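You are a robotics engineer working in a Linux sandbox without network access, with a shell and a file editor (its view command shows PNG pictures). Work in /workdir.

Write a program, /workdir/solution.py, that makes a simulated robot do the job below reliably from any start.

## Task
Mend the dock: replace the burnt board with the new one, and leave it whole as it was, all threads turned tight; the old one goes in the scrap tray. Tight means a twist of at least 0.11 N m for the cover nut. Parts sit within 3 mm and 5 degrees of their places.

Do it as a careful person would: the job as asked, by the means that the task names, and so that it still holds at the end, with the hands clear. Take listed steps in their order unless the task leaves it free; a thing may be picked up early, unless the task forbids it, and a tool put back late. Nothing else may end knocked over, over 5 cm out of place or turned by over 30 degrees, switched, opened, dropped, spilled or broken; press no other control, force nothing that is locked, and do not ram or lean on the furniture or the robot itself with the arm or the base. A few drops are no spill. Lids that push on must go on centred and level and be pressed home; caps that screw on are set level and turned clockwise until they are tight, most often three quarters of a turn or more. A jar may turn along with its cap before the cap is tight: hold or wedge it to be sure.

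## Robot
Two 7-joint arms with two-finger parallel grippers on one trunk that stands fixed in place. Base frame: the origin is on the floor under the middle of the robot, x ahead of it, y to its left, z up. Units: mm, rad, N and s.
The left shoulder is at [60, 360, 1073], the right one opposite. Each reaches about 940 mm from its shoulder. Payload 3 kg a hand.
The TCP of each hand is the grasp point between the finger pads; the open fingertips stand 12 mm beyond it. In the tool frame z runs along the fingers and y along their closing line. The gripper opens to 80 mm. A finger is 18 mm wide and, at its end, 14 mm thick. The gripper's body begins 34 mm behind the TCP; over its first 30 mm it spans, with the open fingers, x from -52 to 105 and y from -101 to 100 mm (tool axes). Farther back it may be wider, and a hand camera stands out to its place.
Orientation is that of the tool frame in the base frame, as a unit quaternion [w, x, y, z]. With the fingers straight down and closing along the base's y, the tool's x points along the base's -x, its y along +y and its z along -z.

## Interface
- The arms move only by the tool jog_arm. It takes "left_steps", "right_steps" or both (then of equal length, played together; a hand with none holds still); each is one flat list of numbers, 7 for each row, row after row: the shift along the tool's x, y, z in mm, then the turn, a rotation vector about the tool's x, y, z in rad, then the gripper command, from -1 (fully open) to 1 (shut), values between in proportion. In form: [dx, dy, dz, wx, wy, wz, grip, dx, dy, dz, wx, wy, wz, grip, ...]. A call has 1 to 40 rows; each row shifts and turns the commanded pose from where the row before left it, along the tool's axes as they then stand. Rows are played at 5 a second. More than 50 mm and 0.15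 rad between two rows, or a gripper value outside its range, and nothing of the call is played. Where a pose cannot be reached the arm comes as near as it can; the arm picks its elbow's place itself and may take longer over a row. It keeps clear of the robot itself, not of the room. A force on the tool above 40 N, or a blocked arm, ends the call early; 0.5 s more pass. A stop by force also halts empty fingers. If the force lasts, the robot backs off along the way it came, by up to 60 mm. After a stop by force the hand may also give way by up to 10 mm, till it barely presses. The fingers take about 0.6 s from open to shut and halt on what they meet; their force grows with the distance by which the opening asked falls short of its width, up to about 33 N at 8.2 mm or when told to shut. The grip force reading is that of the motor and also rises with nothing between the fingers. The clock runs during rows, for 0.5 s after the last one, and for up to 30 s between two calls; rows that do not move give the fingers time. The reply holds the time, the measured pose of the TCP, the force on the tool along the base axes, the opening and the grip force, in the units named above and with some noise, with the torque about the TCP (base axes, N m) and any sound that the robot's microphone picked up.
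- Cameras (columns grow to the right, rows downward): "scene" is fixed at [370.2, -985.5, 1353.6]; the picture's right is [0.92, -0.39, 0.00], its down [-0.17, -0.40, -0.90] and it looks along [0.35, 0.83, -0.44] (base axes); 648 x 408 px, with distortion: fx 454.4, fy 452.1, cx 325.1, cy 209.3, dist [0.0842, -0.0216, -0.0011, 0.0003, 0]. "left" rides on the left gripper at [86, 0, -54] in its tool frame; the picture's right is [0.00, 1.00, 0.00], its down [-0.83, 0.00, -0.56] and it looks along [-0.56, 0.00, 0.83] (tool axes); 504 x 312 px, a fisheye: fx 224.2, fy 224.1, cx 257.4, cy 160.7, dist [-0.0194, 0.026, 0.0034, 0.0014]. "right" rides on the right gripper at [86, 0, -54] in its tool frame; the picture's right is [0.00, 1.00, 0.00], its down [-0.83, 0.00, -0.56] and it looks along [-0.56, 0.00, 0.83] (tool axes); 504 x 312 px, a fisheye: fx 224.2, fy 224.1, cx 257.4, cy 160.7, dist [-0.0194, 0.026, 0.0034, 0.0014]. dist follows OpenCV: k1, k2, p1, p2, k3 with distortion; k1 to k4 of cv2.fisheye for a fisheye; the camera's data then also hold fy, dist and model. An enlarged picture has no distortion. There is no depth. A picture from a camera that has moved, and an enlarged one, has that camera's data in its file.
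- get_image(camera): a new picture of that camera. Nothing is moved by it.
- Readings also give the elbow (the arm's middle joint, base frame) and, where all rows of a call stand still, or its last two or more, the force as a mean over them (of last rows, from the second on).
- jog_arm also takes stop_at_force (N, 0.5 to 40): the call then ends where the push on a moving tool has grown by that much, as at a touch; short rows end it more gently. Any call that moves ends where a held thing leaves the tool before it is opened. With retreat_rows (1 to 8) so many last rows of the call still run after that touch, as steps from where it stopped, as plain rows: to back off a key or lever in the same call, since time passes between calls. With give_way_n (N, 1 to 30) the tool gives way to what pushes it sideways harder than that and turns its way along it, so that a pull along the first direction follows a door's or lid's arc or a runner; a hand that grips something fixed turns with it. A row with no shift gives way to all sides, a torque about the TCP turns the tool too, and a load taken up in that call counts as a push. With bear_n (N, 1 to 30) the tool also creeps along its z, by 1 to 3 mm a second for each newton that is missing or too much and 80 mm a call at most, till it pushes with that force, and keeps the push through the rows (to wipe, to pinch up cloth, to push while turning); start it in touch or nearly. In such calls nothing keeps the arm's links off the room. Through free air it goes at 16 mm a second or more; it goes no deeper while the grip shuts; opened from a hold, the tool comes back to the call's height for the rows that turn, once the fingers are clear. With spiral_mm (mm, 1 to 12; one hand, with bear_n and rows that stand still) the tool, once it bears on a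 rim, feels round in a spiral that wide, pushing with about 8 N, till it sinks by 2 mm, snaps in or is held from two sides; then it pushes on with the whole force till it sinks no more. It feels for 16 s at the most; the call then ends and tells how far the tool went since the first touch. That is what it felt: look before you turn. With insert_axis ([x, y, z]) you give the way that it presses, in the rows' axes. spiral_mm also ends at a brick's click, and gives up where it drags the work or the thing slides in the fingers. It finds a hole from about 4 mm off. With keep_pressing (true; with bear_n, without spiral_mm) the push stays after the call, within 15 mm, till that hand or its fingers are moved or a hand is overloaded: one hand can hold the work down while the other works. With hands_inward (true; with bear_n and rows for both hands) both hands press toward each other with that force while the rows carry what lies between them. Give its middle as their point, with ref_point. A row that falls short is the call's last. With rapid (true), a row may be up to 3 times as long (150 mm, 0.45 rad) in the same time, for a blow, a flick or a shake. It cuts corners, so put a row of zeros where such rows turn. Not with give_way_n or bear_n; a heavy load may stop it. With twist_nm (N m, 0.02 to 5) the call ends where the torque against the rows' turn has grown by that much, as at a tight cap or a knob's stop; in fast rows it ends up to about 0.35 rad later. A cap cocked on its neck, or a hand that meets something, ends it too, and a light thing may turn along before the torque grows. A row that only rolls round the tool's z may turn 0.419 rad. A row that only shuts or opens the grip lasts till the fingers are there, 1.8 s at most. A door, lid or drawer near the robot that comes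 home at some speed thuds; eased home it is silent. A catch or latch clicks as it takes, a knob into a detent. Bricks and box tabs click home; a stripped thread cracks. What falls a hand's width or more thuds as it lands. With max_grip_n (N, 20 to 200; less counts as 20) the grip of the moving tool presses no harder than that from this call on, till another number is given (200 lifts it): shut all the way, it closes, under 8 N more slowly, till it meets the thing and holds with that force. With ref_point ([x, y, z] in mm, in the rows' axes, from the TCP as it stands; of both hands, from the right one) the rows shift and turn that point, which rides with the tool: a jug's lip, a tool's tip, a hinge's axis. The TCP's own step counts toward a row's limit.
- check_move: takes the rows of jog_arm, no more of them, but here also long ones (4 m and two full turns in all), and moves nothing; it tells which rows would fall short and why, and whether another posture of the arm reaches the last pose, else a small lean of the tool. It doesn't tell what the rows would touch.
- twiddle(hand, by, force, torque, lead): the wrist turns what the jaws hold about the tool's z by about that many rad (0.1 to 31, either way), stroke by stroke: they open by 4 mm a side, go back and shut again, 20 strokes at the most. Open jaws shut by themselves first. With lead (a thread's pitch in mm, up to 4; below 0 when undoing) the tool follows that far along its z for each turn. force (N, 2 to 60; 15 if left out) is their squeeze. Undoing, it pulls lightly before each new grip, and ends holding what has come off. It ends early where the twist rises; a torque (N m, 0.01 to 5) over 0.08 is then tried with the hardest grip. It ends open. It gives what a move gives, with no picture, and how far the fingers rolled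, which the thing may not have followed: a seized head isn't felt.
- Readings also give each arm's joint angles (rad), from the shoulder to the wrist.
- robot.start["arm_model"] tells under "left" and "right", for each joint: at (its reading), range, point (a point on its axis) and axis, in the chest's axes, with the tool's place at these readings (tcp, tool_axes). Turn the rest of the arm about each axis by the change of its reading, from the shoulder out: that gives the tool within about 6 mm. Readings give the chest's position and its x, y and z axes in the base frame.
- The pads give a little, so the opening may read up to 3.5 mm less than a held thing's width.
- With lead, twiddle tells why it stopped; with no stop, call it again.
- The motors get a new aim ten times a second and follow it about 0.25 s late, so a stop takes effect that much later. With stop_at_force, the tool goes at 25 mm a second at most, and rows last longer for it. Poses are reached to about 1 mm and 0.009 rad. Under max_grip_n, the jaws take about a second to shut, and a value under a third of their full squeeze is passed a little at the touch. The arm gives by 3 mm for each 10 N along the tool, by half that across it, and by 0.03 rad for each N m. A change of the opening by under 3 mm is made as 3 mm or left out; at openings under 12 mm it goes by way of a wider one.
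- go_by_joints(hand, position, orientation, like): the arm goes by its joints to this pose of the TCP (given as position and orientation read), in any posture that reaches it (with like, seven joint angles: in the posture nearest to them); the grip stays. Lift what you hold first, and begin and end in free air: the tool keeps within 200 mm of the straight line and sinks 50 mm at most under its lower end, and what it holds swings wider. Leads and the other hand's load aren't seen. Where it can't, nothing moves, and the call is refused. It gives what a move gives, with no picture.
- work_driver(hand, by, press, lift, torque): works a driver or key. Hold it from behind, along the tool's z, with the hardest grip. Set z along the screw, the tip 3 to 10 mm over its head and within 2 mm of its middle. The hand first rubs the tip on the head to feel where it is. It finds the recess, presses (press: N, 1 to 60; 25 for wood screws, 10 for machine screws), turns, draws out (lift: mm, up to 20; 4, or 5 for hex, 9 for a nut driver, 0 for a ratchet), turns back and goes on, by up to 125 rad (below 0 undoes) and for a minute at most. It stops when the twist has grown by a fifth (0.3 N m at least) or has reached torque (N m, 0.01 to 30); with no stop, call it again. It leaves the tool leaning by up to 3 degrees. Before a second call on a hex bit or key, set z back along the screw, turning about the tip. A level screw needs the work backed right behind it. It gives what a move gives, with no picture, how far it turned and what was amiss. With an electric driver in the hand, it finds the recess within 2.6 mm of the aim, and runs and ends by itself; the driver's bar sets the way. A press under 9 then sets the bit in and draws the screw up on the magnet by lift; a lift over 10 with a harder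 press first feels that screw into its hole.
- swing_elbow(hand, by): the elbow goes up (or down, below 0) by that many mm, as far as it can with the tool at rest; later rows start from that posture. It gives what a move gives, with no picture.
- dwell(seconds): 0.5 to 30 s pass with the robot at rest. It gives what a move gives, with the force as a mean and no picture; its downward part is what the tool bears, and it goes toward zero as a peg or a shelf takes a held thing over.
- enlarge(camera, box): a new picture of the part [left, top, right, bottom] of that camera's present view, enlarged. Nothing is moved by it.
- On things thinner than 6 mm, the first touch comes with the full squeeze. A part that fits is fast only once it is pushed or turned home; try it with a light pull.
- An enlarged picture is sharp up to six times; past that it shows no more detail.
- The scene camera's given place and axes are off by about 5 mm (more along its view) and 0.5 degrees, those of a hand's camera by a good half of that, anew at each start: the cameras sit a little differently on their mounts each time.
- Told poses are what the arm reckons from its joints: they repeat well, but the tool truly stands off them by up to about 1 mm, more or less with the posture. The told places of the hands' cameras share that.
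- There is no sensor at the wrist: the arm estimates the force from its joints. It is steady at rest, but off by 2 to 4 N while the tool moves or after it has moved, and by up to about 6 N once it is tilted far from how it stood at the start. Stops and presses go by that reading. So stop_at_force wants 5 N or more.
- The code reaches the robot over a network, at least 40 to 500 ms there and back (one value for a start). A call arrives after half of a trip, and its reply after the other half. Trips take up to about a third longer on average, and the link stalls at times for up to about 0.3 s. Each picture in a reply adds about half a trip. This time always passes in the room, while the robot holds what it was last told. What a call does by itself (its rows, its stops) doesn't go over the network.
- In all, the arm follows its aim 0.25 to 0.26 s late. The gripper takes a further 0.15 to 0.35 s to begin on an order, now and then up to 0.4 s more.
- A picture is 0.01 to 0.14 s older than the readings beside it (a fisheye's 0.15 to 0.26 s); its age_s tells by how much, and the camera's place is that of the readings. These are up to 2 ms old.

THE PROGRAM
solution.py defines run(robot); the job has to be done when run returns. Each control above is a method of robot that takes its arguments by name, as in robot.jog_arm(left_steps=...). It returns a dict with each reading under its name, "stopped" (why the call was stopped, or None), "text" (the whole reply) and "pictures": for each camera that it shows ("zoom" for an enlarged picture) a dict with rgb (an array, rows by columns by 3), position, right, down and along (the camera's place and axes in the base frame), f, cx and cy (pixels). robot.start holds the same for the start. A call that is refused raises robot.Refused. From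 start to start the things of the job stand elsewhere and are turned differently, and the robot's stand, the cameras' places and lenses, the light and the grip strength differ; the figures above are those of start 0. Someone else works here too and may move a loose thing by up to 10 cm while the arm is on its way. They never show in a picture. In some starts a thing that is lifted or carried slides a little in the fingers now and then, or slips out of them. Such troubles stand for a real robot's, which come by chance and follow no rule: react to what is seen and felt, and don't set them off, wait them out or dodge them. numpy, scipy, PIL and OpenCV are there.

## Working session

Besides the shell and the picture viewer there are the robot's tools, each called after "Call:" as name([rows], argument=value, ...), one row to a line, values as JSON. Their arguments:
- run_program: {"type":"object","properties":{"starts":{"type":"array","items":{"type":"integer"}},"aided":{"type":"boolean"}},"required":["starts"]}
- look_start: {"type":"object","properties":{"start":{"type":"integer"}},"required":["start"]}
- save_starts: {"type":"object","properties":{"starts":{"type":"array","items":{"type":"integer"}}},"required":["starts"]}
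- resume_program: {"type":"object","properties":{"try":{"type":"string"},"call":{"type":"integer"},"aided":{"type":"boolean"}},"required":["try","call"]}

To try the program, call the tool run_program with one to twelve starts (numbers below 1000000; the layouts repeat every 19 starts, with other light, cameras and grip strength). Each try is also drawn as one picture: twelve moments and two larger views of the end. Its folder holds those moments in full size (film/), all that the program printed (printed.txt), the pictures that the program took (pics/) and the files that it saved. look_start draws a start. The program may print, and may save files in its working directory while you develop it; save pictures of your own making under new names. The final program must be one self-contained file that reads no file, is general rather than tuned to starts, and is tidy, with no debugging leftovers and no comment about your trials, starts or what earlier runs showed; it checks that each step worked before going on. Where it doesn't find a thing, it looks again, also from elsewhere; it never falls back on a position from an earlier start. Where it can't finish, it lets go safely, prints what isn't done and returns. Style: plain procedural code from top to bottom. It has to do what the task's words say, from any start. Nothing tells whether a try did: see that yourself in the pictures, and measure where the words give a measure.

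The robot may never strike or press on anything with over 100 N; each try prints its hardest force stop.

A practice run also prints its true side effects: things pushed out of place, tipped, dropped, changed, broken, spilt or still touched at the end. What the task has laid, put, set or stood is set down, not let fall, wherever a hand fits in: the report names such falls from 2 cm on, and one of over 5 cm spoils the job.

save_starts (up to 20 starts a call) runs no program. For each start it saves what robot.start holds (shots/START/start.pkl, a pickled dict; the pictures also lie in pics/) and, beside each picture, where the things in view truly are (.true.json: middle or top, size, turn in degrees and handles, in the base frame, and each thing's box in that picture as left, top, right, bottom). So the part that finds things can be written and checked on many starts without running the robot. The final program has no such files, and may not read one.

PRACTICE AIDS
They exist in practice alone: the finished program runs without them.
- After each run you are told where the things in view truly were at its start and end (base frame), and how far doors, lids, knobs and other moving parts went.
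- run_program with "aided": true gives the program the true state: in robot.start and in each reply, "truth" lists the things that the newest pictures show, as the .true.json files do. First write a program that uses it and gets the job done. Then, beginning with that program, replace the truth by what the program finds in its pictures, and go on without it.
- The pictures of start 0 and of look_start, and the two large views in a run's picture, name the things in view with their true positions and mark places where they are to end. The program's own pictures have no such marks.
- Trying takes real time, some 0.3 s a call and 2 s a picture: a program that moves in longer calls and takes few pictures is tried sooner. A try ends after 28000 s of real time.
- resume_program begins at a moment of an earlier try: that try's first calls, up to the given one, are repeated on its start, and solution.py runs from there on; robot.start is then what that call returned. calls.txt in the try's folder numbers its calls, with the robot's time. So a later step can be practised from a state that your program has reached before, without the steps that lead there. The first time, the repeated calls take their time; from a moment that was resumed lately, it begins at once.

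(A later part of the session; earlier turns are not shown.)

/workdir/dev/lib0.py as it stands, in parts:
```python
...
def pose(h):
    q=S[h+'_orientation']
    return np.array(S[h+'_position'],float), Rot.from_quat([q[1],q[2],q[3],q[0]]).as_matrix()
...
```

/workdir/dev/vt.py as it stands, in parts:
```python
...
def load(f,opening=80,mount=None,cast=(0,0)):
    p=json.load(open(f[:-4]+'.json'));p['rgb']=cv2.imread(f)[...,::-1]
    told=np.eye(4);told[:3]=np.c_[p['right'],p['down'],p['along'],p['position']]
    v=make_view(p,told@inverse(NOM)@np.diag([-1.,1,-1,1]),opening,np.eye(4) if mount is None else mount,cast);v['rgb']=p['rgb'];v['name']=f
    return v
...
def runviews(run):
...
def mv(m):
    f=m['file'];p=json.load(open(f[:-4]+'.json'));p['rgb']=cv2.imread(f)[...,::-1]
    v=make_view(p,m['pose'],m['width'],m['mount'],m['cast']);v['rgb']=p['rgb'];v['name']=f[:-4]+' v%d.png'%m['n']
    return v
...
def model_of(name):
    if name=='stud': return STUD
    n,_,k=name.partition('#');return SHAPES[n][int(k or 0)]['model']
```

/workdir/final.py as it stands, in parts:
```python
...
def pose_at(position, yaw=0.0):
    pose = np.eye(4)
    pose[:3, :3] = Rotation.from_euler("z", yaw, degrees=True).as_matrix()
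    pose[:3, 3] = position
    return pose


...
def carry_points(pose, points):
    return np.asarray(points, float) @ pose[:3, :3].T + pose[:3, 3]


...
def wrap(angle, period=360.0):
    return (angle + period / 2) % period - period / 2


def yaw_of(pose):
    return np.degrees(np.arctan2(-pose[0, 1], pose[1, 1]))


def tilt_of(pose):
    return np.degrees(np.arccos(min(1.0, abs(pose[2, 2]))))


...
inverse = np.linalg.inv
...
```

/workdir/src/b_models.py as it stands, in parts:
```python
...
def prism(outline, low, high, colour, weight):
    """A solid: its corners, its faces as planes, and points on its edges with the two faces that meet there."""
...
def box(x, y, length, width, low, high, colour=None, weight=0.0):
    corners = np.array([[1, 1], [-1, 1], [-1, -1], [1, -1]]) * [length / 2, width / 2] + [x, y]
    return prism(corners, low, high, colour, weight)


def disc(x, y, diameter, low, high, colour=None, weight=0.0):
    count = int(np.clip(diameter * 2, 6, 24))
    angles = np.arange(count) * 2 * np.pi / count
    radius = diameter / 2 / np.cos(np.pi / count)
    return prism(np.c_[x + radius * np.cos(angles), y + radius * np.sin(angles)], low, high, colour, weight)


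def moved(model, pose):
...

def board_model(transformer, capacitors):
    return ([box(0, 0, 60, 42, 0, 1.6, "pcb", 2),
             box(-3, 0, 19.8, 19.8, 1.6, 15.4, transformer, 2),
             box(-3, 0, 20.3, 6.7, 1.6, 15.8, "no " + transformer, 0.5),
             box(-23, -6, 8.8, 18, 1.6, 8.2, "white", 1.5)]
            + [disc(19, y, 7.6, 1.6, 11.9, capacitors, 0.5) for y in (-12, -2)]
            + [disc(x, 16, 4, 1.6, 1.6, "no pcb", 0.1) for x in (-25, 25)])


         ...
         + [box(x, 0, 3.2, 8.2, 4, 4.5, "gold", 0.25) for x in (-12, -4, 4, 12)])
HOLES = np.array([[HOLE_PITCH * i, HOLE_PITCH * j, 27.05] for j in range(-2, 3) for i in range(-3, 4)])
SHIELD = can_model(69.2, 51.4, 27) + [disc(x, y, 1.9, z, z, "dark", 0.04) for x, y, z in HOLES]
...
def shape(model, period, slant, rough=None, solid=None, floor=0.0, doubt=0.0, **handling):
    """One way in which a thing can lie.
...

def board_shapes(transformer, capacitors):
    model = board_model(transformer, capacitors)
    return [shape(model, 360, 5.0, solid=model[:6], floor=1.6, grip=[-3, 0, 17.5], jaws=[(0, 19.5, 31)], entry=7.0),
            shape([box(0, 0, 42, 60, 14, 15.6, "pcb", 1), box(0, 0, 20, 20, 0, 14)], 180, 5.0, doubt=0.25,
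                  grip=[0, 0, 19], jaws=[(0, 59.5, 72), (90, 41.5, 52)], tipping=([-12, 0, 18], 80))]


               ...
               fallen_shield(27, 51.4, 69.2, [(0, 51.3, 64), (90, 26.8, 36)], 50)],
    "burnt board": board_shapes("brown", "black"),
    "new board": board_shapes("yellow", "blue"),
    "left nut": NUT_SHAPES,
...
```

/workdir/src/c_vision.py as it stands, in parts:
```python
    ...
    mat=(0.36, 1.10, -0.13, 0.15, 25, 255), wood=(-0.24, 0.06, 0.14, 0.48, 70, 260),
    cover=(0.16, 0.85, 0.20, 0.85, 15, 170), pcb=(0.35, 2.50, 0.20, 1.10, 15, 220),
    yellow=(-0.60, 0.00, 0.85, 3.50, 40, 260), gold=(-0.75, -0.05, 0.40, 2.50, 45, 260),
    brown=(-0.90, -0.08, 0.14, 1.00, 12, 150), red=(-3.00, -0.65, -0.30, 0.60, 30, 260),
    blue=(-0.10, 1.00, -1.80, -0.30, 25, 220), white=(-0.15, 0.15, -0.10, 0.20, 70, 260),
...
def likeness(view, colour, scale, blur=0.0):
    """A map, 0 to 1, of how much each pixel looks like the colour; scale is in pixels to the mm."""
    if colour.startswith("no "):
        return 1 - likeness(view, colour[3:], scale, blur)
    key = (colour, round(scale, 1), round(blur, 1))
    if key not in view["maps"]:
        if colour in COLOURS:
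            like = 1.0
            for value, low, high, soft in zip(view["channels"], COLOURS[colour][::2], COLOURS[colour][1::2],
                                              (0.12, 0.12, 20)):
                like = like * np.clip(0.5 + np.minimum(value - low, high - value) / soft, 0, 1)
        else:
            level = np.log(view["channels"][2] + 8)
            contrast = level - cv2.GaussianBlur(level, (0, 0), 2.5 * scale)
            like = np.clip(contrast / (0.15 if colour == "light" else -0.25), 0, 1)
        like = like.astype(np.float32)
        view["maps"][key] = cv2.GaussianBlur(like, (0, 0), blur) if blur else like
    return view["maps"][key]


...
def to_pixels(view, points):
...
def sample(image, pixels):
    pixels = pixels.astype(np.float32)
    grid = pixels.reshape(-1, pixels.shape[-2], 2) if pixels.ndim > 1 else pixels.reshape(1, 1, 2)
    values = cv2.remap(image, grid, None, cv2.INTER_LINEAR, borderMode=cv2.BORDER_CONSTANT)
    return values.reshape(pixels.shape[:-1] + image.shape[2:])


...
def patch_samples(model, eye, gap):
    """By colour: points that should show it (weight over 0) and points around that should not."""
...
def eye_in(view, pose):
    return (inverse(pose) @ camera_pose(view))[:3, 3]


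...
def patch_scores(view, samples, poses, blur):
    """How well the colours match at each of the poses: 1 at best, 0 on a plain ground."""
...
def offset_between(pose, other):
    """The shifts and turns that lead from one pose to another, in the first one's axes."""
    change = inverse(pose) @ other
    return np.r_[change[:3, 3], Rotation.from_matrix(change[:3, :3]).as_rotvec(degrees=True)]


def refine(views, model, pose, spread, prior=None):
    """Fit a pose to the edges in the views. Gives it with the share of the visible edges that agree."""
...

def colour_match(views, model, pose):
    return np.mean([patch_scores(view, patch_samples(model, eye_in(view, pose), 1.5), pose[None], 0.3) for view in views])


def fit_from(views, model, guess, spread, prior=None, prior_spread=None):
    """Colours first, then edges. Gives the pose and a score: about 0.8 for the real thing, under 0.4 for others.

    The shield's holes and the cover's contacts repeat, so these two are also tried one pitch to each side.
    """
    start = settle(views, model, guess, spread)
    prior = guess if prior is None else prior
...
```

```bash
cd /workdir; export OMP_NUM_THREADS=1; cat > dev/t12.py <<'E'
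exec(open('/workdir/dev/vt.py').read())
for r in sys.argv[1:]:
    print(r)
    meta=pickle.load(open(f'/workdir/runs/{r}/meta.pkl','rb'))
    for m in meta:
        if not m['fits'] or m['load']: continue
        b=max(m['fits'],key=lambda f:f['score'])
        if b['score']<0.8 or b['name'] not in('cover','housing','shield','new board') or tilt_of(b['pose'])>2: continue
        z=b['pose'][:3,2];zh=m['pose'][:3,:3].T@z;rel=(inverse(m['pose'])@b['pose'])[:3,3]
        print('  v%d %s %-9s yaw %4.0f rel %4.0f  hand %5.2f %5.2f base %5.2f %5.2f'%(m['n'],m['hand'][0],b['name'],yaw_of(m['pose']),wrap(yaw_of(m['pose'])-yaw_of(b['pose']),180),*np.degrees(zh[:2]),*np.degrees(z[:2])),rel,b['pose'][:3,3], 'cal' if np.allclose(m['mount'],np.eye(4)) else '')
    print(offset_between(np.eye(4),meta[-1]['mount']))
E
python3 dev/t12.py 017_start1 017_start10
```

```text
017_start1
  v1 l cover     yaw   -0 rel  -85  hand  0.64 -0.29 base  0.64 -0.29 [ 178.21   41.66 -272.67] [658.61 141.76 890.33] cal
  v2 l cover     yaw  -65 rel   30  hand  0.18  0.53 base  0.53 -0.20 [  2.29  -6.27 -61.72] [654.29 137.07 891.26] cal
  v3 l cover     yaw   35 rel  -50  hand  0.34 -0.57 base  0.68 -0.13 [ -0.46   1.85 -62.17] [657.08 142.89 891.13] cal
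  v4 l cover     yaw  -15 rel   80  hand  0.37 -0.21 base  0.30 -0.30 [ -0.67  -2.27 -62.56] [657.36 139.19 890.84] cal
  v5 l cover     yaw -115 rel  -20  hand  0.14  0.00 base -0.37 -0.05 [  7.07  -5.67 -61.7 ] [650.82 137.6  891.26] cal
  v6 l cover     yaw -165 rel  -70  hand  0.14 -0.43 base -0.22  0.15 [ 10.43  -1.66 -62.35] [648.56 140.94 891.15] cal
  v7 l cover     yaw  -95 rel   -0  hand  0.14  0.05 base  0.22  0.17 [ -0.04  -0.1  -64.73] [653.1  140.99 892.88] 
  v11 l new board yaw    0 rel   21  hand -0.53  0.11 base -0.53 -0.01 [  58.82   79.71 -189.82] [640.46 360.4  858.54] 
  v14 l cover     yaw  -95 rel    0  hand -0.10 -0.17 base  0.08  0.18 [  0.37  -0.35 -64.4 ] [653.05 140.98 893.2 ] 
  v21 l cover     yaw  -95 rel    0  hand  0.06  0.10 base  0.18  0.17 [ -1.14   0.5  -63.65] [653.09 142.33 893.34] 
  v26 l cover     yaw  -95 rel    0  hand -0.26  0.14 base  0.25  0.32 [  1.1    0.45 -63.75] [653.06 141.78 893.35] 
  v29 l cover     yaw  -95 rel    0  hand -0.17 -0.02 base  0.24  0.24 [ -0.23  -0.31 -63.36] [652.93 141.78 893.15] 
  v30 l cover     yaw  -95 rel   -0  hand -0.34  0.14 base  0.08  0.25 [ -0.5    0.07 -64.19] [719.21 465.57 850.11] 
  v31 l housing   yaw  -95 rel   -0  hand -0.34  0.25 base  0.11  0.32 [ -0.46   1.52 -88.39] [653.1  142.41 858.81] 
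  v34 l shield    yaw  -95 rel   -0  hand -0.56 -0.06 base  0.15  0.55 [  0.12   1.05 -68.59] [653.14 142.4  863.61] 
  v35 l shield    yaw  -95 rel    0  hand -0.78  0.09 base  0.32  0.60 [  0.76  -0.2  -69.61] [557.04 418.46 850.39] 
  v36 l housing   yaw  -95 rel   -0  hand -0.50  0.01 base  0.21  0.32 [ -0.02  -0.14 -87.76] [652.93 142.29 858.94] 
  v45 l housing   yaw  -95 rel   -0  hand -0.24  0.05 base  0.15  0.31 [  0.27   0.74 -89.55] [653.28 142.34 858.75] 
  v46 l new board yaw  -21 rel   -0  hand -0.26 -0.24 base -0.30 -0.02 [-10.45   4.13 -57.82] [639.67 360.05 858.67] 
  v51 l housing   yaw  -95 rel    0  hand -0.49  0.12 base  0.15  0.32 [  0.6   -0.02 -88.55] [653.24 142.46 858.65] 
  v52 l new board yaw  -95 rel   -0  hand -0.33 -0.17 base -0.14  0.18 [ -9.57   4.   -57.73] [652.83 142.15 868.6 ] 
  v53 l housing   yaw  -95 rel    0  hand -0.50  0.13 base  0.17  0.33 [  0.16  -0.06 -88.76] [653.23 142.5  858.74] 
  v54 l shield    yaw  -96 rel   -0  hand -0.64  0.20 base  0.10  0.62 [  0.82  -1.05 -68.06] [557.26 418.39 850.53] 
  v59 l housing   yaw  -95 rel    0  hand -0.39  0.03 base  0.14  0.30 [  0.08  -0.62 -89.33] [653.25 142.21 858.77] 
  v61 l housing   yaw  -95 rel    0  hand -0.42 -0.00 base  0.11  0.33 [  0.4   -0.47 -88.79] [653.38 141.88 858.81] 
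  v65 l shield    yaw  -96 rel   -0  hand -0.99  0.25 base  0.24  0.56 [  0.66  -0.22 -69.03] [594.13 411.55 850.56] 
  v66 l housing   yaw  -95 rel    0  hand -0.51  0.29 base  0.16  0.33 [  0.49  -0.43 -88.62] [653.49 141.99 858.87] 
  v67 l shield    yaw  -95 rel    0  hand -0.76  0.29 base  0.19  0.58 [  0.88   0.03 -69.14] [594.35 411.41 850.36] 
  v72 l housing   yaw  -95 rel    0  hand -0.51  0.29 base  0.16  0.33 [  0.87   0.06 -88.41] [653.34 142.06 858.88] 
  v73 l shield    yaw  -96 rel   -0  hand -0.77  0.23 base  0.21  0.51 [  0.53  -0.21 -69.22] [653.75 141.98 863.48] 
  v74 l housing   yaw  -96 rel   -0  hand -0.56  0.21 base  0.17  0.30 [  0.22   0.19 -88.84] [653.31 142.24 858.96] 
  v75 l cover     yaw  -95 rel    0  hand -0.06 -0.04 base  0.13  0.22 [  0.42   1.41 -62.81] [719.18 465.5  849.99] 
  v78 l cover     yaw  -95 rel    0  hand -0.70  0.34 base  0.30  0.26 [  0.5    0.4  -63.83] [653.56 142.12 893.27] 
  v79 l cover     yaw  -95 rel    0  hand -0.55  0.31 base  0.26  0.29 [  0.31   0.4  -63.86] [653.57 142.12 893.24] 
  v86 l cover     yaw  -95 rel   -1  hand -0.53  0.08 base  0.12  0.36 [ -0.67  -1.86 -64.18] [652.21 142.9  893.32] 
  v89 l cover     yaw  -94 rel   -0  hand -0.39  0.10 base  0.13  0.38 [ -0.03  -0.7  -64.22] [652.2  142.98 893.58] 
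  v113 l cover     yaw  -94 rel    1  hand -0.21  0.01 base  0.11  0.28 [  1.48  -1.68 -63.79] [651.02 141.57 893.32] 
[ 1.15 -2.96 -4.33 -0.27 -0.14 -0.13]
017_start10
  v1 l cover     yaw   -0 rel   89  hand  0.51  0.33 base  0.51  0.33 [ 144.61  -33.11 -261.09] [624.51  67.39 901.61] cal
  v2 l cover     yaw  -73 rel   16  hand  0.19  0.83 base  0.66  0.21 [ -4.5    2.4  -62.66] [625.64  72.57 901.43] cal
  v3 l cover     yaw   28 rel  -64  hand -0.00  0.37 base  0.16  0.41 [ -0.06  -2.55 -62.84] [624.86  65.02 901.36] cal
  v4 l cover     yaw  -22 rel   66  hand  0.06  0.46 base  0.32  0.27 [ -1.3    0.77 -63.51] [623.49  69.05 901.19] cal
  v5 l cover     yaw -122 rel  -34  hand  0.10 -0.12 base -0.14 -0.28 [ -7.61   1.29 -62.45] [630.05  73.32 901.88] cal
  v7 l cover     yaw  -89 rel   -0  hand -0.21  0.07 base -0.02  0.29 [  0.25   0.12 -63.96] [628.32  68.26 900.54] 
  v14 l cover     yaw  -89 rel    0  hand -0.29 -0.20 base -0.05  0.29 [  0.11  -0.16 -63.35] [628.36  68.19 893.55] 
  v21 l cover     yaw  -89 rel   -0  hand -0.29 -0.12 base -0.04  0.37 [ -1.79  -0.48 -63.67] [628.18  69.79 893.33] 
  v26 l cover     yaw  -88 rel   -0  hand -0.41 -0.39 base -0.08  0.40 [  0.91  -0.2  -63.68] [627.96  69.18 893.33] 
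  v29 l cover     yaw  -88 rel   -0  hand -0.28 -0.15 base  0.01  0.28 [ -1.39   0.87 -63.9 ] [628.05  69.71 893.4 ] 
  v31 l housing   yaw  -88 rel    0  hand -0.75 -0.09 base -0.02  0.34 [ -0.75   0.67 -86.21] [628.01  69.47 858.9 ] 
  v34 l shield    yaw  -88 rel    0  hand -0.54  0.03 base  0.01  0.54 [  0.17  -0.15 -67.69] [627.96  69.83 863.61] 
  v35 l shield    yaw  -88 rel    0  hand -0.82 -0.27 base -0.13  0.82 [  0.15   0.24 -68.73] [730.25 351.16 850.57] 
  v36 l housing   yaw  -88 rel    0  hand -0.34 -0.16 base -0.00  0.33 [ -0.06   0.63 -89.11] [628.07  69.57 858.89] 
  v45 l housing   yaw  -88 rel    0  hand -0.35 -0.20 base -0.05  0.35 [  0.23   1.01 -89.2 ] [628.16  69.49 858.9 ] 
  v53 l housing   yaw  -88 rel    0  hand -0.10 -0.05 base  0.02  0.34 [  0.39  -0.02 -88.74] [628.07  69.53 859.16] 
  v54 l new board yaw  -89 rel   -0  hand -0.07 -0.26 base -0.18  0.15 [ -9.84   4.79 -58.52] [628.31  69.25 868.56] 
  v55 l housing   yaw  -89 rel    0  hand -0.43  0.01 base -0.08  0.34 [  0.54   0.06 -88.99] [627.9   69.39 859.11] 
  v56 l shield    yaw  -89 rel    0  hand -0.73  0.21 base  0.11  0.65 [  0.11   1.2  -69.32] [730.19 351.02 850.69] 
  v61 l housing   yaw  -89 rel   -0  hand -0.07  0.07 base -0.02  0.32 [  0.4   -0.29 -88.36] [627.95  69.42 858.75] 
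  v62 l shield    yaw  -89 rel   -0  hand -0.33  0.05 base  0.04  0.50 [  0.14  -0.04 -69.34] [628.57  69.57 863.56] 
  v63 l housing   yaw  -89 rel    0  hand -0.19 -0.05 base -0.05  0.35 [ -0.09  -0.42 -88.31] [627.98  69.63 858.99] 
  v67 l cover     yaw  -88 rel    0  hand -0.33 -0.10 base -0.11  0.33 [  0.16  -0.23 -64.54] [627.78  69.93 893.06] 
  v68 l cover     yaw  -88 rel    0  hand -0.31 -0.09 base -0.10  0.30 [  0.14  -0.23 -64.52] [627.78  69.96 893.08] 
  v79 l cover     yaw  -89 rel   -0  hand -0.30 -0.09 base -0.02  0.54 [ -0.56  -0.84 -63.74] [627.56  69.87 893.46] 
  v84 l cover     yaw  -89 rel   -0  hand -0.71  0.03 base  0.01  0.54 [ -0.81  -0.35 -64.4 ] [627.73  69.89 893.5 ] 
  v89 l cover     yaw  -88 rel    0  hand -0.92 -0.05 base  0.01  0.51 [ -0.31  -0.53 -64.32] [627.76  70.05 893.08] 
  v94 l cover     yaw  -88 rel    0  hand -0.87 -0.17 base -0.03  0.55 [  0.02  -0.26 -63.74] [627.56  69.92 893.46] 
  v99 l cover     yaw  -88 rel    0  hand -0.48  0.08 base -0.02  0.56 [  0.67  -0.31 -64.08] [627.8   69.93 893.42] 
  v104 l cover     yaw  -89 rel   -0  hand -0.65  0.12 base -0.14  0.57 [ -0.01  -0.55 -63.97] [627.62  69.99 893.43] 
  v109 l cover     yaw  -89 rel   -0  hand -0.87 -0.22 base  0.09  0.55 [  0.01  -0.06 -64.01] [627.48  69.85 893.4 ] 
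  v114 l cover     yaw  -88 rel    0  hand -0.76 -0.02 base -0.04  0.59 [ -0.29  -0.64 -64.18] [627.35  69.95 893.42] 
  v119 l cover     yaw  -89 rel   -0  hand -0.69  0.06 base  0.05  0.53 [ -0.44   0.47 -64.53] [627.55  70.03 893.27] 
  v124 l cover     yaw  -88 rel    0  hand -0.62 -0.43 base -0.05  0.54 [  0.36   0.89 -63.  ] [627.65  69.75 893.4 ] 
  v129 l cover     yaw  -88 rel    0  hand -0.52 -0.39 base -0.08  0.52 [ -1.33  -0.46 -63.67] [627.74  70.01 893.34] 
[ 0.72 -0.96  9.19 -0.21  0.23  0.15]
```

```bash
cd /workdir; cp -r src dev/src_v2; python3 - <<'E'
import re
def sub(f,a,b,n=1):
    s=open(f).read();assert s.count(a)>=1,(f,a);s=s.replace(a,b) if n==0 else s.replace(a,b,n);open(f,'w').write(s)
B='src/b_models.py'
sub(B,'''def disc(x, y, diameter, low, high, colour=None, weight=0.0):
    count = int(np.clip(diameter * 2, 6, 24))
    angles = np.arange(count) * 2 * np.pi / count
    radius = diameter / 2 / np.cos(np.pi / count)
    return prism(np.c_[x + radius * np.cos(angles), y + radius * np.sin(angles)], low, high, colour, weight)
''','''def disc(x, y, diameter, low, high, colour=None, weight=0.0):
    """A round solid; oval if two diameters are given."""
    count = int(np.clip(np.max(diameter) * 2, 6, 24))
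    angles = np.arange(count) * 2 * np.pi / count
    outline = np.c_[np.cos(angles), np.sin(angles)] * diameter / 2 / np.cos(np.pi / count)
    return prism(outline + [x, y], low, high, colour, weight)
''')
sub(B,'''def board_model(transformer, capacitors):
''','''def board_model(transformer, capacitors, marks):
''')
sub(B,'''            + [disc(x, 16, 4, 1.6, 1.6, "no pcb", 0.1) for x in (-25, 25)])''','''            + [disc(x, 16, 4, 1.6, 1.6, "no pcb", 0.1) for x in (-25, 25)] + marks)''')
sub(B,'''HOLES = np''','''SCORCH = [disc(8, -5.3, (40, 29.4), 1.6, 1.65, "brown"), disc(9.5, -5, (35, 25), 1.6, 1.7, "black")]
HOLES = np''')
sub(B,'''def board_shapes(transformer, capacitors):
    model = board_model(transformer, capacitors)
''','''def board_shapes(transformer, capacitors, marks):
    model = board_model(transformer, capacitors, marks)
    underside = [box(0, 0, 42, 60, 14, 15.6, "pcb", 1), box(0, 0, 20, 20, 0, 15.7, "pcb", 1)]
''')
sub(B,'''            shape([box(0, 0, 42, 60, 14, 15.6, "pcb", 1), box(0, 0, 20, 20, 0, 14)], 180, 5.0, doubt=0.25,
                  grip=[0, 0, 19], jaws=[(0, 59.5, 72), (90, 41.5, 52)], tipping=([-12, 0, 18], 80))]''','''            shape(underside, 180, 5.0, doubt=0.25, grip=[0, 0, 19], jaws=[(0, 59.5, 72), (90, 41.5, 52)],
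                  tipping=([-12, 0, 18], 80))]''')
sub(B,'board_shapes("brown", "black")','board_shapes("brown", "black", SCORCH)')
sub(B,'board_shapes("yellow", "blue")','board_shapes("yellow", "blue", [])')
sub(B,'''underside = [box(0, 0, 42, 60, 14, 15.6, "pcb", 1), box(0, 0, 20, 20, 0, 15.7, "pcb", 1)]''','''underside = [box(0, 0, 42, 60, 14, 15.6, "pcb", 1), box(0, 0, 20, 20, 0, 14), box(0, 0, 16, 16, 15.7, 15.7, "pcb", 1)]''')
C='src/c_vision.py'
sub(C,'''def colour_match(views, model, pose):
    return np.mean([patch_scores(view, patch_samples(model, eye_in(view, pose), 1.5), pose[None], 0.3) for view in views])
''','''def colour_match(views, model, pose):
    """How well the colours match at this pose; each of the model's main colours has to be there."""
    main, matches = {solid["colour"] for solid in model if solid["weight"] >= 2}, []
    for view in views:
        samples = patch_samples(model, eye_in(view, pose), 1.5)
        matches.append(min([patch_scores(view, samples, pose[None], 0.3)[0]]
                           + [1.5 * patch_scores(view, {colour: samples[colour]}, pose[None], 0.3)[0]
                              for colour in main & set(samples)]))
    return np.mean(matches)
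''')
E
export OMP_NUM_THREADS=1; cat > dev/t13.py <<'E'
exec(open('/workdir/dev/vt.py').read())
from multiprocessing import Pool
cv2.setNumThreads(1)
def job(a):
    r,m=a
    b=max([f for f in m['fits'] if f['name'] in('burnt board','new board')],key=lambda f:f['score'])
    if b['score']<0.45: return ''
    v=mv(m);out='%s v%d %s old %.2f |'%(r[4:],m['n'],b['name'],b['score'])
    g=b['pose']
    if r=='017_start15' and abs(g[0,3]-777)<3: g=pose_at([777.4,-32.8,868.4],-91.4)
    for n in ('burnt board','new board'):
        p,s=fit_from([v],model_of(n),g@pose_at([1,-1,0.5],1),[3,3,4,5,5,3]);out+=' %s %.2f %s'%(n[:3],s,offset_between(g,p)[[0,1,2,4]] if s>0.45 else '')
    p,s=fit_from([v],model_of('new board#1'),g@pose_at([0,0,-14],90),[3,3,4,5,5,3]);out+=' under %.2f'%s
    return out
J=[(r,m) for r in ('017_start1','017_start3','017_start10','017_start15') for m in runviews(r) if any(f['name'] in('burnt board','new board') for f in m['fits']) and m['n']<112]
print('\n'.join(x for x in Pool(2).map(job,J) if x))
E
python3 dev/t13.py
```

```text
start1 v11 new board old 0.94 | bur 0.21  new 0.94 [ 0.04  0.05 -0.09 -0.02] under 0.65
start1 v37 burnt board old 0.66 | bur 0.70 [-0.04 -0.01  0.05  0.03] new 0.00  under 0.43
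start1 v42 burnt board old 0.70 | bur 0.75 [-0.02 -0.01  0.02  0.01] new 0.00  under 0.46
start1 v44 burnt board old 0.71 | bur 0.76 [ 0.  0. -0. -0.] new 0.00  under 0.53
start1 v46 new board old 0.86 | bur 0.04  new 0.86 [ 0. -0. -0.  0.] under 0.49
start1 v47 new board old 0.86 | bur 0.52 [-0.86  0.12 -2.01  5.48] new 0.85 [-0.   -0.01  0.    0.  ] under 0.42
start1 v49 new board old 0.83 | bur 0.58 [-0.83  0.14 -1.95  5.33] new 0.83 [-0.    0.01  0.   -0.01] under 0.41
start1 v52 new board old 0.89 | bur 0.10  new 0.89 [ 0.  0. -0. -0.] under 0.48
start3 v11 new board old 0.93 | bur 0.19  new 0.93 [ 0.13  0.02 -0.14 -0.05] under 0.57
start3 v37 burnt board old 0.69 | bur 0.74 [-0.05 -0.01  0.05 -0.  ] new 0.00  under 0.36
start3 v42 burnt board old 0.70 | bur 0.75 [-0.02 -0.01  0.03  0.01] new 0.00  under 0.36
start3 v44 burnt board old 0.70 | bur 0.76 [ 0.01  0.   -0.01  0.01] new 0.00  under 0.53
start3 v46 new board old 0.92 | bur 0.03  new 0.92 [ 0.    0.    0.   -0.01] under 0.58
start3 v47 new board old 0.93 | bur 0.66 [-0.73  0.19 -1.82  4.89] new 0.93 [ 0.   -0.01  0.    0.01] under 0.43
start3 v49 new board old 0.87 | bur 0.65 [-0.67  0.2  -2.11  5.44] new 0.86 [ 0. -0. -0. -0.] under 0.27
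start3 v51 new board old 0.94 | bur 0.00  new 0.94 [-0. -0.  0.  0.] under 0.58
start3 v52 new board old 0.94 | bur 0.66 [-0.6   0.14 -1.95  4.91] new 0.94 [-0. -0.  0. -0.] under 0.42
start3 v54 new board old 0.82 | bur 0.60 [-0.19  0.37 -2.36  5.96] new 0.82 [ 0.7  -0.02 -0.28  0.67] under 0.40
start3 v57 new board old 0.88 | bur 0.07  new 0.88 [-0. -0.  0. -0.] under 0.50
start10 v11 new board old 0.92 | bur 0.46 [ 0.17 -0.04 -0.11 -0.19] new 0.92 [-0.04  0.01  0.04  0.01] under 0.54
start10 v37 burnt board old 0.72 | bur 0.78 [-0.01 -0.    0.01  0.  ] new 0.00  under 0.34
start10 v42 burnt board old 0.72 | bur 0.77 [-0.01 -0.    0.01  0.  ] new 0.00  under 0.36
start10 v44 burnt board old 0.70 | bur 0.76 [-0. -0.  0.  0.] new 0.00  under 0.53
start10 v48 new board old 0.96 | bur 0.00  new 0.96 [-0.    0.    0.    0.01] under 0.56
start10 v49 new board old 0.91 | bur 0.65 [-0.64  0.14 -1.81  4.68] new 0.91 [-0.   -0.02 -0.    0.02] under 0.42
start10 v51 new board old 0.84 | bur 0.64 [-0.62  0.11 -1.78  4.73] new 0.83 [-0.   -0.    0.    0.01] under 0.39
start10 v54 new board old 0.87 | bur 0.07  new 0.87 [ 0. -0.  0. -0.] under 0.33
start15 v16 new board old 0.91 | bur 0.26  new 0.91 [-0.   -0.   -0.    0.01] under 0.64
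start15 v42 burnt board old 0.48 | bur 0.67 [ 0.23 -0.16  0.04  0.04] new 0.00  under 0.49
start15 v44 burnt board old 0.58 | bur 0.65 [-0.05  0.29  0.57  0.09] new 0.00  under 0.39
start15 v45 burnt board old 0.59 | bur 0.66 [0.02 0.13 0.75 0.04] new 0.00  under 0.38
start15 v46 burnt board old 0.57 | bur 0.21  new 0.90 [ 0.47 -0.41 -0.79 -0.16] under 0.57
start15 v47 burnt board old 0.57 | bur 0.21  new 0.91 [ 0.62 -0.52 -0.99 -0.29] under 0.57
start15 v48 burnt board old 0.51 | bur 0.52 [ 0.14 -0.06 -0.05  0.03] new 0.00  under 0.31
start15 v49 burnt board old 0.51 | bur 0.67 [ 0.22 -0.1  -0.14 -0.31] new 0.00  under 0.45
start15 v50 burnt board old 0.48 | bur 0.66 [ 0.2  -0.2   0.31 -0.14] new 0.00  under 0.47
start15 v52 burnt board old 0.58 | bur 0.65 [ 0.11  0.06  0.89 -0.07] new 0.00  under 0.39
start15 v53 burnt board old 0.58 | bur 0.19  new 0.91 [ 0.37 -0.33 -0.62 -0.13] under 0.57
start15 v54 burnt board old 0.57 | bur 0.23  new 0.89 [ 0.39 -0.32 -0.63 -0.13] under 0.58
start15 v55 burnt board old 0.52 | bur 0.54 [ 0.09  0.17 -0.09  0.13] new 0.00  under 0.32
start15 v56 burnt board old 0.52 | bur 0.66 [ 0.27  0.16  0.06 -0.26] new 0.00  under 0.45
start15 v57 burnt board old 0.48 | bur 0.66 [ 0.42  0.02  0.08 -0.11] new 0.00  under 0.48
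start15 v59 burnt board old 0.57 | bur 0.63 [-0.08  0.14  0.8   0.07] new 0.00  under 0.39
start15 v60 burnt board old 0.58 | bur 0.65 [-0.02  0.06  0.71 -0.09] new 0.00  under 0.39
start15 v61 burnt board old 0.58 | bur 0.21  new 0.90 [ 0.39 -0.32 -0.63 -0.15] under 0.57
start15 v62 burnt board old 0.52 | bur 0.55 [ 0.26 -0.07 -0.15  0.16] new 0.00  under 0.30
start15 v63 burnt board old 0.52 | bur 0.65 [ 0.35  0.17 -0.   -0.48] new 0.00  under 0.31
start15 v64 burnt board old 0.48 | bur 0.65 [ 0.25 -0.41  0.38 -0.23] new 0.00  under 0.47
start15 v66 burnt board old 0.58 | bur 0.65 [-0.21  0.16  0.39 -0.06] new 0.00  under 0.39
start15 v67 burnt board old 0.59 | bur 0.66 [-0.15  0.    0.51 -0.05] new 0.00  under 0.39
start15 v68 burnt board old 0.58 | bur 0.22  new 0.90 [ 0.31 -0.27 -0.52 -0.1 ] under 0.40
start15 v69 burnt board old 0.51 | bur 0.53 [-0.08 -0.03 -0.18  0.2 ] new 0.00  under 0.31
start15 v70 burnt board old 0.51 | bur 0.65 [ 0.26 -0.23  0.06 -0.39] new 0.00  under 0.30
start15 v71 burnt board old 0.48 | bur 0.65 [ 0.28 -0.2   0.38 -0.17] new 0.00  under 0.48
start15 v73 burnt board old 0.58 | bur 0.65 [-0.1  -0.14  0.36 -0.02] new 0.00  under 0.39
start15 v74 burnt board old 0.58 | bur 0.65 [-0.09 -0.34  0.67 -0.08] new 0.00  under 0.38
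start15 v75 burnt board old 0.59 | bur 0.22  new 0.91 [ 0.37 -0.32 -0.62 -0.14] under 0.57
start15 v76 burnt board old 0.59 | bur 0.14  new 0.86 [0.05 0.52 0.35 0.49] under 0.36
start15 v77 burnt board old 0.59 | bur 0.47 [-0.39  0.09  0.63  0.29] new 0.92 [-0.33  0.06  0.5   0.3 ] under 0.57
start15 v78 burnt board old 0.57 | bur 0.17  new 0.93 [ 0.1  -0.02 -0.18 -0.01] under 0.56
start15 v81 burnt board old 0.58 | bur 0.18  new 0.94 [ 0.06 -0.02 -0.13  0.02] under 0.57
start15 v83 burnt board old 0.47 | bur 0.05  new 0.85 [ 0.04  0.02 -0.09 -0.04] under 0.56
start15 v92 burnt board old 0.49 | bur 0.26  new 0.77 [-0.02 -0.01 -0.09  0.42] under 0.49
start15 v100 burnt board old 0.59 | bur 0.12  new 0.89 [0.   0.   0.06 0.08] under 0.66
start15 v101 burnt board old 0.53 | bur 0.62 [-1.26  0.08 -1.32  0.59] new 0.00  under 0.54
start15 v102 burnt board old 0.54 | bur 0.60 [-1.25  0.06 -1.29  0.57] new 0.00  under 0.52
start15 v106 burnt board old 0.51 | bur 0.66 [ 0.1  -0.08  0.15 -0.34] new 0.00  under 0.29
start15 v107 burnt board old 0.51 | bur 0.53 [0.1  0.03 0.08 0.19] new 0.00  under 0.29
start15 v108 burnt board old 0.68 | bur 0.74 [-0.02  0.11  0.06 -0.31] new 0.00  under 0.46
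start15 v111 burnt board old 0.48 | bur 0.65 [-0.06 -0.08  0.16 -0.13] new 0.00  under 0.48
```

```bash
cd /workdir; export OMP_NUM_THREADS=1; cat > dev/t14.py <<'E'
exec(open('/workdir/dev/vt.py').read())
for r,n,name in [('017_start15',48,'burnt board'),('017_start15',64,'burnt board'),('017_start15',66,'burnt board'),('017_start1',37,'burnt board'),('017_start10',44,'burnt board'),('017_start3',37,'burnt board'),('017_start3',47,'new board'),('017_start10',11,'new board'),('017_start10',49,'new board'),('017_start1',46,'new board'),('017_start15',77,'new board')]:
    m=runviews(r)[n];v=mv(m);b=max([f for f in m['fits'] if f['name'] in('burnt board','new board')],key=lambda f:f['score']);g=b['pose']
    if r=='017_start15' and abs(g[0,3]-777)<3: g=pose_at([777.4,-32.8,868.4],-91.4)
    M=model_of(name);p,s=fit_from([v],M,g,[3,3,4,5,5,3]);_,ag=refine([v],M,p,[3]*6)
    S=patch_samples(M,eye_in(v,p),1.5)
    print(r,n,'%.2f agree %.2f'%(s,ag),' '.join('%s %.2f'%(c,patch_scores(v,{c:S[c]},p[None],0.3)[0]) for c in S))
    for c in (M[1]['colour'],'pcb',M[4]['colour']):
        rows=S[c];px=to_pixels(v,carry_points(p,rows[rows[:,3]>0,:3]))
        print('     ',c,*[np.percentile(sample(ch,px),[5,25,50,75,95]).round(2) for ch in v['channels']])
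E
python3 dev/t14.py
```

```text
017_start15 48 0.52 agree 0.62 pcb 0.40 brown 0.54 no brown 0.34 white 0.71 black 0.05 no pcb 0.00
      brown [-0.18 -0.14 -0.12 -0.08 -0.02] [0.15 0.18 0.38 0.46 0.49] [25.5  28.68 32.65 79.71 86.06]
      pcb [0.08 0.17 0.3  0.51 0.78] [0.11 0.19 0.29 0.37 0.46] [ 64.26  83.22  93.73 108.17 156.84]
      black [-0.02 -0.01 -0.    0.17  0.56] [0.06 0.07 0.08 0.29 0.53] [16.91 23.57 71.8  86.99 95.72]
017_start15 64 0.66 agree 0.72 pcb 0.81 brown 0.63 no brown 0.62 white 0.37 black 0.43 no pcb 0.00
      brown [-0.2  -0.18 -0.16 -0.07  0.02] [0.21 0.24 0.27 0.53 0.64] [14.71 20.4  46.43 50.21 53.15]
      pcb [0.15 0.41 0.57 0.73 0.9 ] [0.13 0.33 0.4  0.45 0.55] [ 58.12  67.9   77.26  86.51 100.65]
      black [-0.04 -0.03  0.03  0.33  0.4 ] [0.07 0.09 0.17 0.42 0.53] [16.2  17.82 30.52 36.34 39.32]
017_start15 66 0.65 agree 0.64 pcb 0.55 brown 0.81 no brown 0.54 white 0.91 black 0.16 no pcb 0.00
      brown [-0.19 -0.18 -0.15 -0.12 -0.08] [0.18 0.24 0.42 0.46 0.48] [ 38.53  40.02  45.18  94.74 102.3 ]
      pcb [0.17 0.25 0.4  0.58 0.67] [0.19 0.23 0.33 0.39 0.44] [ 86.25 101.39 105.62 111.43 135.62]
      black [-0.02 -0.01 -0.    0.19  0.31] [0.07 0.07 0.08 0.3  0.39] [22.07 27.29 73.86 85.29 93.66]
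017_start1 37 0.70 agree 0.78 pcb 0.71 brown 0.70 no brown 0.70 white 0.58 black 0.38 no pcb 0.00
      brown [-0.23 -0.2  -0.18 -0.09  0.01] [0.24 0.25 0.28 0.36 0.49] [16.07 22.25 41.24 43.38 50.15]
      pcb [0.09 0.36 0.43 0.61 0.73] [0.1  0.27 0.31 0.4  0.45] [53.97 58.88 64.86 70.03 93.51]
      black [-0.03 -0.02 -0.01  0.32  0.52] [0.05 0.06 0.07 0.4  0.54] [ 8.17 11.26 39.55 41.24 42.47]
017_start10 44 0.76 agree 0.80 pcb 0.88 brown 0.81 no brown 0.77 white 0.58 black 0.41 no pcb 0.00
      brown [-0.24 -0.23 -0.21 -0.14 -0.04] [0.25 0.28 0.32 0.37 0.53] [31.84 37.67 73.32 76.63 78.84]
      pcb [0.26 0.47 0.56 0.7  1.36] [0.27 0.36 0.42 0.45 0.59] [66.78 83.21 86.18 90.36 93.68]
      black [-0.14 -0.05 -0.04  0.07  0.44] [0.07 0.08 0.09 0.52 0.7 ] [14.82 18.08 57.47 60.49 63.66]
017_start3 37 0.74 agree 0.80 pcb 0.82 brown 0.66 no brown 0.65 white 0.71 black 0.39 no pcb 0.00
      brown [-0.25 -0.23 -0.19 -0.04  0.07] [0.28 0.31 0.35 0.42 0.52] [18.93 25.25 44.84 54.18 63.8 ]
      pcb [0.08 0.46 0.59 0.7  0.91] [0.12 0.34 0.4  0.43 0.5 ] [ 52.37  62.34  68.92  86.15 103.21]
      black [-0.02 -0.01 -0.    0.37  0.52] [0.07 0.09 0.1  0.43 0.56] [ 8.55 12.7  34.93 37.26 38.6 ]
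017_start3 47 0.93 agree 0.93 pcb 0.91 yellow 0.91 no yellow 0.71 white 1.00 blue 0.97 no pcb 0.00
      yellow [-0.2  -0.19 -0.18 -0.17 -0.16] [0.84 0.96 1.07 1.25 1.5 ] [ 60.35  64.76  77.93  95.95 104.6 ]
      pcb [0.   0.04 0.5  0.67 1.4 ] [0.1  0.15 0.37 0.43 0.71] [28.59 33.07 47.12 52.15 62.95]
      blue [-0.01  0.02  0.2   0.26  0.28] [-0.44 -0.42 -0.35  0.1   0.11] [33.48 34.11 78.2  88.73 92.39]
017_start10 11 0.92 agree 0.93 pcb 0.85 yellow 0.92 no yellow 0.72 white 0.99 blue 0.98 no pcb 0.00
      yellow [-0.2  -0.18 -0.17 -0.16 -0.14] [0.73 1.02 1.09 1.24 1.43] [ 89.09 103.74 125.67 194.51 199.19]
      pcb [0.3  0.41 0.51 0.55 0.61] [0.29 0.35 0.39 0.42 0.82] [61.65 74.28 82.05 85.75 89.63]
      blue [0.23 0.26 0.29 0.31 0.5 ] [-0.48 -0.46 -0.45 -0.42 -0.39] [ 41.5  106.34 109.76 112.81 115.17]
017_start10 49 0.91 agree 0.96 pcb 1.00 yellow 0.70 no yellow 0.55 white 1.00 blue 0.94 no pcb 0.00
      yellow [-0.21 -0.2  -0.19 -0.18 -0.17] [0.74 0.82 0.9  1.18 1.48] [ 55.33  70.51  82.15  99.   113.99]
      pcb [-0.05 -0.03  0.42  0.57  1.41] [0.15 0.18 0.34 0.43 0.79] [28.33 39.76 43.06 51.72 59.52]
      blue [-0.05 -0.03  0.15  0.23  0.24] [-0.4  -0.39 -0.29  0.11  0.23] [42.23 43.51 87.88 95.71 98.06]
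017_start1 46 0.86 agree 0.87 pcb 0.77 yellow 1.00 no yellow 0.82 white 0.94 blue 0.65 no pcb 0.00
      yellow [-0.2  -0.19 -0.18 -0.17 -0.16] [1.03 1.08 1.15 1.25 1.47] [ 64.26  82.04 145.28 167.31 169.79]
      pcb [0.13 0.39 0.45 0.65 1.19] [0.14 0.3  0.34 0.42 0.57] [ 47.58  64.42  72.37  83.62 111.88]
      blue [0.12 0.14 0.2  0.44 0.74] [-0.42 -0.37 -0.33 -0.29 -0.21] [ 32.1   39.49 100.93 106.87 112.37]
017_start15 77 0.92 agree 0.93 pcb 0.89 yellow 0.90 no yellow 0.76 white 1.00 blue 0.89 no pcb 0.00
      yellow [-0.2  -0.19 -0.18 -0.15 -0.12] [0.85 1.1  1.23 1.27 1.34] [ 84.   103.87 141.1  152.79 161.51]
      pcb [0.37 0.51 0.59 0.67 0.94] [0.26 0.39 0.43 0.47 0.77] [ 51.18  63.57  69.34  80.34 107.54]
      blue [0.19 0.38 0.41 0.45 0.57] [-0.56 -0.54 -0.52 -0.44 -0.11] [ 30.57  46.61 114.85 124.81 135.59]
```

```bash
cd /workdir; export OMP_NUM_THREADS=1; python3 - <<'E'
def sub(f,a,b,n=1):
    s=open(f).read();assert s.count(a)>=1,(f,a);s=s.replace(a,b) if n==0 else s.replace(a,b,n);open(f,'w').write(s)
C='src/c_vision.py';B='src/b_models.py'
sub(C,'pcb=(0.35, 2.50, 0.20, 1.10, 15, 220)','pcb=(0.22, 2.50, 0.18, 1.10, 15, 220)')
sub(C,'yellow=(-0.60, 0.00, 0.85,','yellow=(-0.60, 0.00, 0.72,')
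sub(C,'brown=(-0.90, -0.08, 0.14, 1.00, 12, 150)','brown=(-0.90, -0.04, 0.14, 0.64, 5, 150)')
sub(B,'''            + [disc(19, y, 7.6, 1.6, 11.9, capacitors, 0.5) for y in (-12, -2)]
''','''            + [disc(19, y, 7.6, 1.6, 11.8) for y in (-12, -2)]
            + [disc(19, y, 7.6, 11.9, 11.9, capacitors, 0.4) for y in (-12, -2)]
''')
E
python3 dev/t13.py > /tmp/o.txt; awk '{print}' /tmp/o.txt | sed -e 's/\[[^]]*\]//g' | awk '{printf "%s %s %s|%s %s %s; ", substr($1,6),$2,substr($3,1,1),$9,$11,$13; if (NR%4==0) print ""}'; grep -E "v(37|44|47|49|54|64|48|66) " /tmp/o.txt
```

```text
1 v11 n|0.07 0.91 0.66; 1 v37 b|0.79 0.00 0.35; 1 v42 b|0.84 0.00 0.34; 1 v44 b|0.83 0.00 0.55; 
1 v46 n|0.00 0.88 0.53; 1 v47 n|0.00 0.93 0.43; 1 v49 n|0.00 0.92 0.42; 1 v52 n|0.00 0.88 0.52; 
3 v11 n|0.06 0.94 0.59; 3 v37 b|0.79 0.00 0.38; 3 v42 b|0.82 0.00 0.36; 3 v44 b|0.81 0.00 0.35; 
3 v46 n|0.00 0.90 0.59; 3 v47 n|0.00 0.95 0.44; 3 v49 n|0.00 0.92 0.26; 3 v51 n|0.00 0.92 0.58; 
3 v52 n|0.00 0.96 0.43; 3 v54 n|0.00 0.93 0.43; 3 v57 n|0.00 0.88 0.51; 10 v11 n|0.16 0.91 0.58; 
10 v37 b|0.84 0.00 0.38; 10 v42 b|0.84 0.00 0.36; 10 v44 b|0.82 0.00 0.56; 10 v48 n|0.00 0.92 0.57; 
10 v49 n|0.00 0.96 0.42; 10 v51 n|0.00 0.96 0.38; 10 v54 n|0.00 0.88 0.54; 15 v16 n|0.12 0.91 0.65; 
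15 v42 b|0.74 0.00 0.52; 15 v44 b|0.77 0.00 0.55; 15 v45 b|0.78 0.00 0.54; 15 v46 b|0.05 0.91 0.57; 
15 v47 b|0.03 0.92 0.57; 15 v48 b|0.65 0.00 0.43; 15 v49 b|0.77 0.00 0.51; 15 v50 b|0.73 0.00 0.52; 
15 v52 b|0.77 0.00 0.54; 15 v53 b|0.03 0.91 0.57; 15 v54 b|0.04 0.90 0.57; 15 v55 b|0.66 0.00 0.43; 
15 v56 b|0.75 0.00 0.49; 15 v57 b|0.74 0.00 0.52; 15 v59 b|0.76 0.00 0.55; 15 v60 b|0.77 0.00 0.55; 
15 v61 b|0.02 0.91 0.57; 15 v62 b|0.67 0.00 0.42; 15 v63 b|0.75 0.00 0.49; 15 v64 b|0.74 0.00 0.52; 
15 v66 b|0.77 0.00 0.55; 15 v67 b|0.78 0.00 0.55; 15 v68 b|0.03 0.90 0.41; 15 v69 b|0.65 0.00 0.43; 
15 v70 b|0.76 0.00 0.34; 15 v71 b|0.74 0.00 0.52; 15 v73 b|0.77 0.00 0.55; 15 v74 b|0.78 0.00 0.55; 
15 v75 b|0.02 0.91 0.58; 15 v76 b|0.07 0.83 0.38; 15 v77 b|0.06 0.93 0.58; 15 v78 b|0.00 0.91 0.56; 
15 v81 b|0.00 0.92 0.58; 15 v83 b|0.00 0.84 0.59; 15 v92 b|0.10 0.81 0.63; 15 v100 b|0.04 0.92 0.67; 
15 v101 b|0.67 0.00 0.58; 15 v102 b|0.66 0.00 0.56; 15 v106 b|0.75 0.00 0.33; 15 v107 b|0.66 0.00 0.41; 
15 v108 b|0.82 0.00 0.52; 15 v111 b|0.74 0.00 0.52; start1 v37 burnt board old 0.66 | bur 0.79 [-0.39 -0.07  0.33  0.15] new 0.00  under 0.35
start1 v44 burnt board old 0.71 | bur 0.83 [ 0.    0.01 -0.06  0.03] new 0.00  under 0.55
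start1 v47 new board old 0.86 | bur 0.00  new 0.93 [-0.02  0.02 -0.05  0.11] under 0.43
start1 v49 new board old 0.83 | bur 0.00  new 0.92 [-0.07  0.01 -0.03  0.07] under 0.42
start3 v37 burnt board old 0.69 | bur 0.79 [-0.36 -0.05  0.26 -0.03] new 0.00  under 0.38
start3 v44 burnt board old 0.70 | bur 0.81 [-0.    0.   -0.03 -0.  ] new 0.00  under 0.35
start3 v47 new board old 0.93 | bur 0.00  new 0.95 [-0.05 -0.   -0.05  0.15] under 0.44
start3 v49 new board old 0.87 | bur 0.00  new 0.92 [-0.11  0.01 -0.05  0.07] under 0.26
start3 v54 new board old 0.82 | bur 0.00  new 0.93 [-0.14  0.02 -0.04 -0.1 ] under 0.43
start10 v37 burnt board old 0.72 | bur 0.84 [-0.17 -0.02  0.06  0.1 ] new 0.00  under 0.38
start10 v44 burnt board old 0.70 | bur 0.82 [-0.04 -0.   -0.03  0.05] new 0.00  under 0.56
start10 v48 new board old 0.96 | bur 0.00  new 0.92 [-0.04  0.   -0.03  0.04] under 0.57
start10 v49 new board old 0.91 | bur 0.00  new 0.96 [-0.02 -0.   -0.05  0.13] under 0.42
start10 v54 new board old 0.87 | bur 0.00  new 0.88 [-0.23 -0.02  0.12 -0.1 ] under 0.54
start15 v44 burnt board old 0.58 | bur 0.77 [0.   0.08 0.86 0.13] new 0.00  under 0.55
start15 v47 burnt board old 0.57 | bur 0.03  new 0.92 [ 0.55 -0.45 -0.89 -0.23] under 0.57
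start15 v48 burnt board old 0.51 | bur 0.65 [ 0.25 -0.34  0.31  0.16] new 0.00  under 0.43
start15 v49 burnt board old 0.51 | bur 0.77 [ 0.5  -0.09 -0.24  0.62] new 0.00  under 0.51
start15 v54 burnt board old 0.57 | bur 0.04  new 0.90 [ 0.3  -0.24 -0.51 -0.07] under 0.57
start15 v64 burnt board old 0.48 | bur 0.74 [ 0.35 -0.37  0.1   0.56] new 0.00  under 0.52
start15 v66 burnt board old 0.58 | bur 0.77 [-0.17 -0.07  0.68  0.09] new 0.00  under 0.55
```

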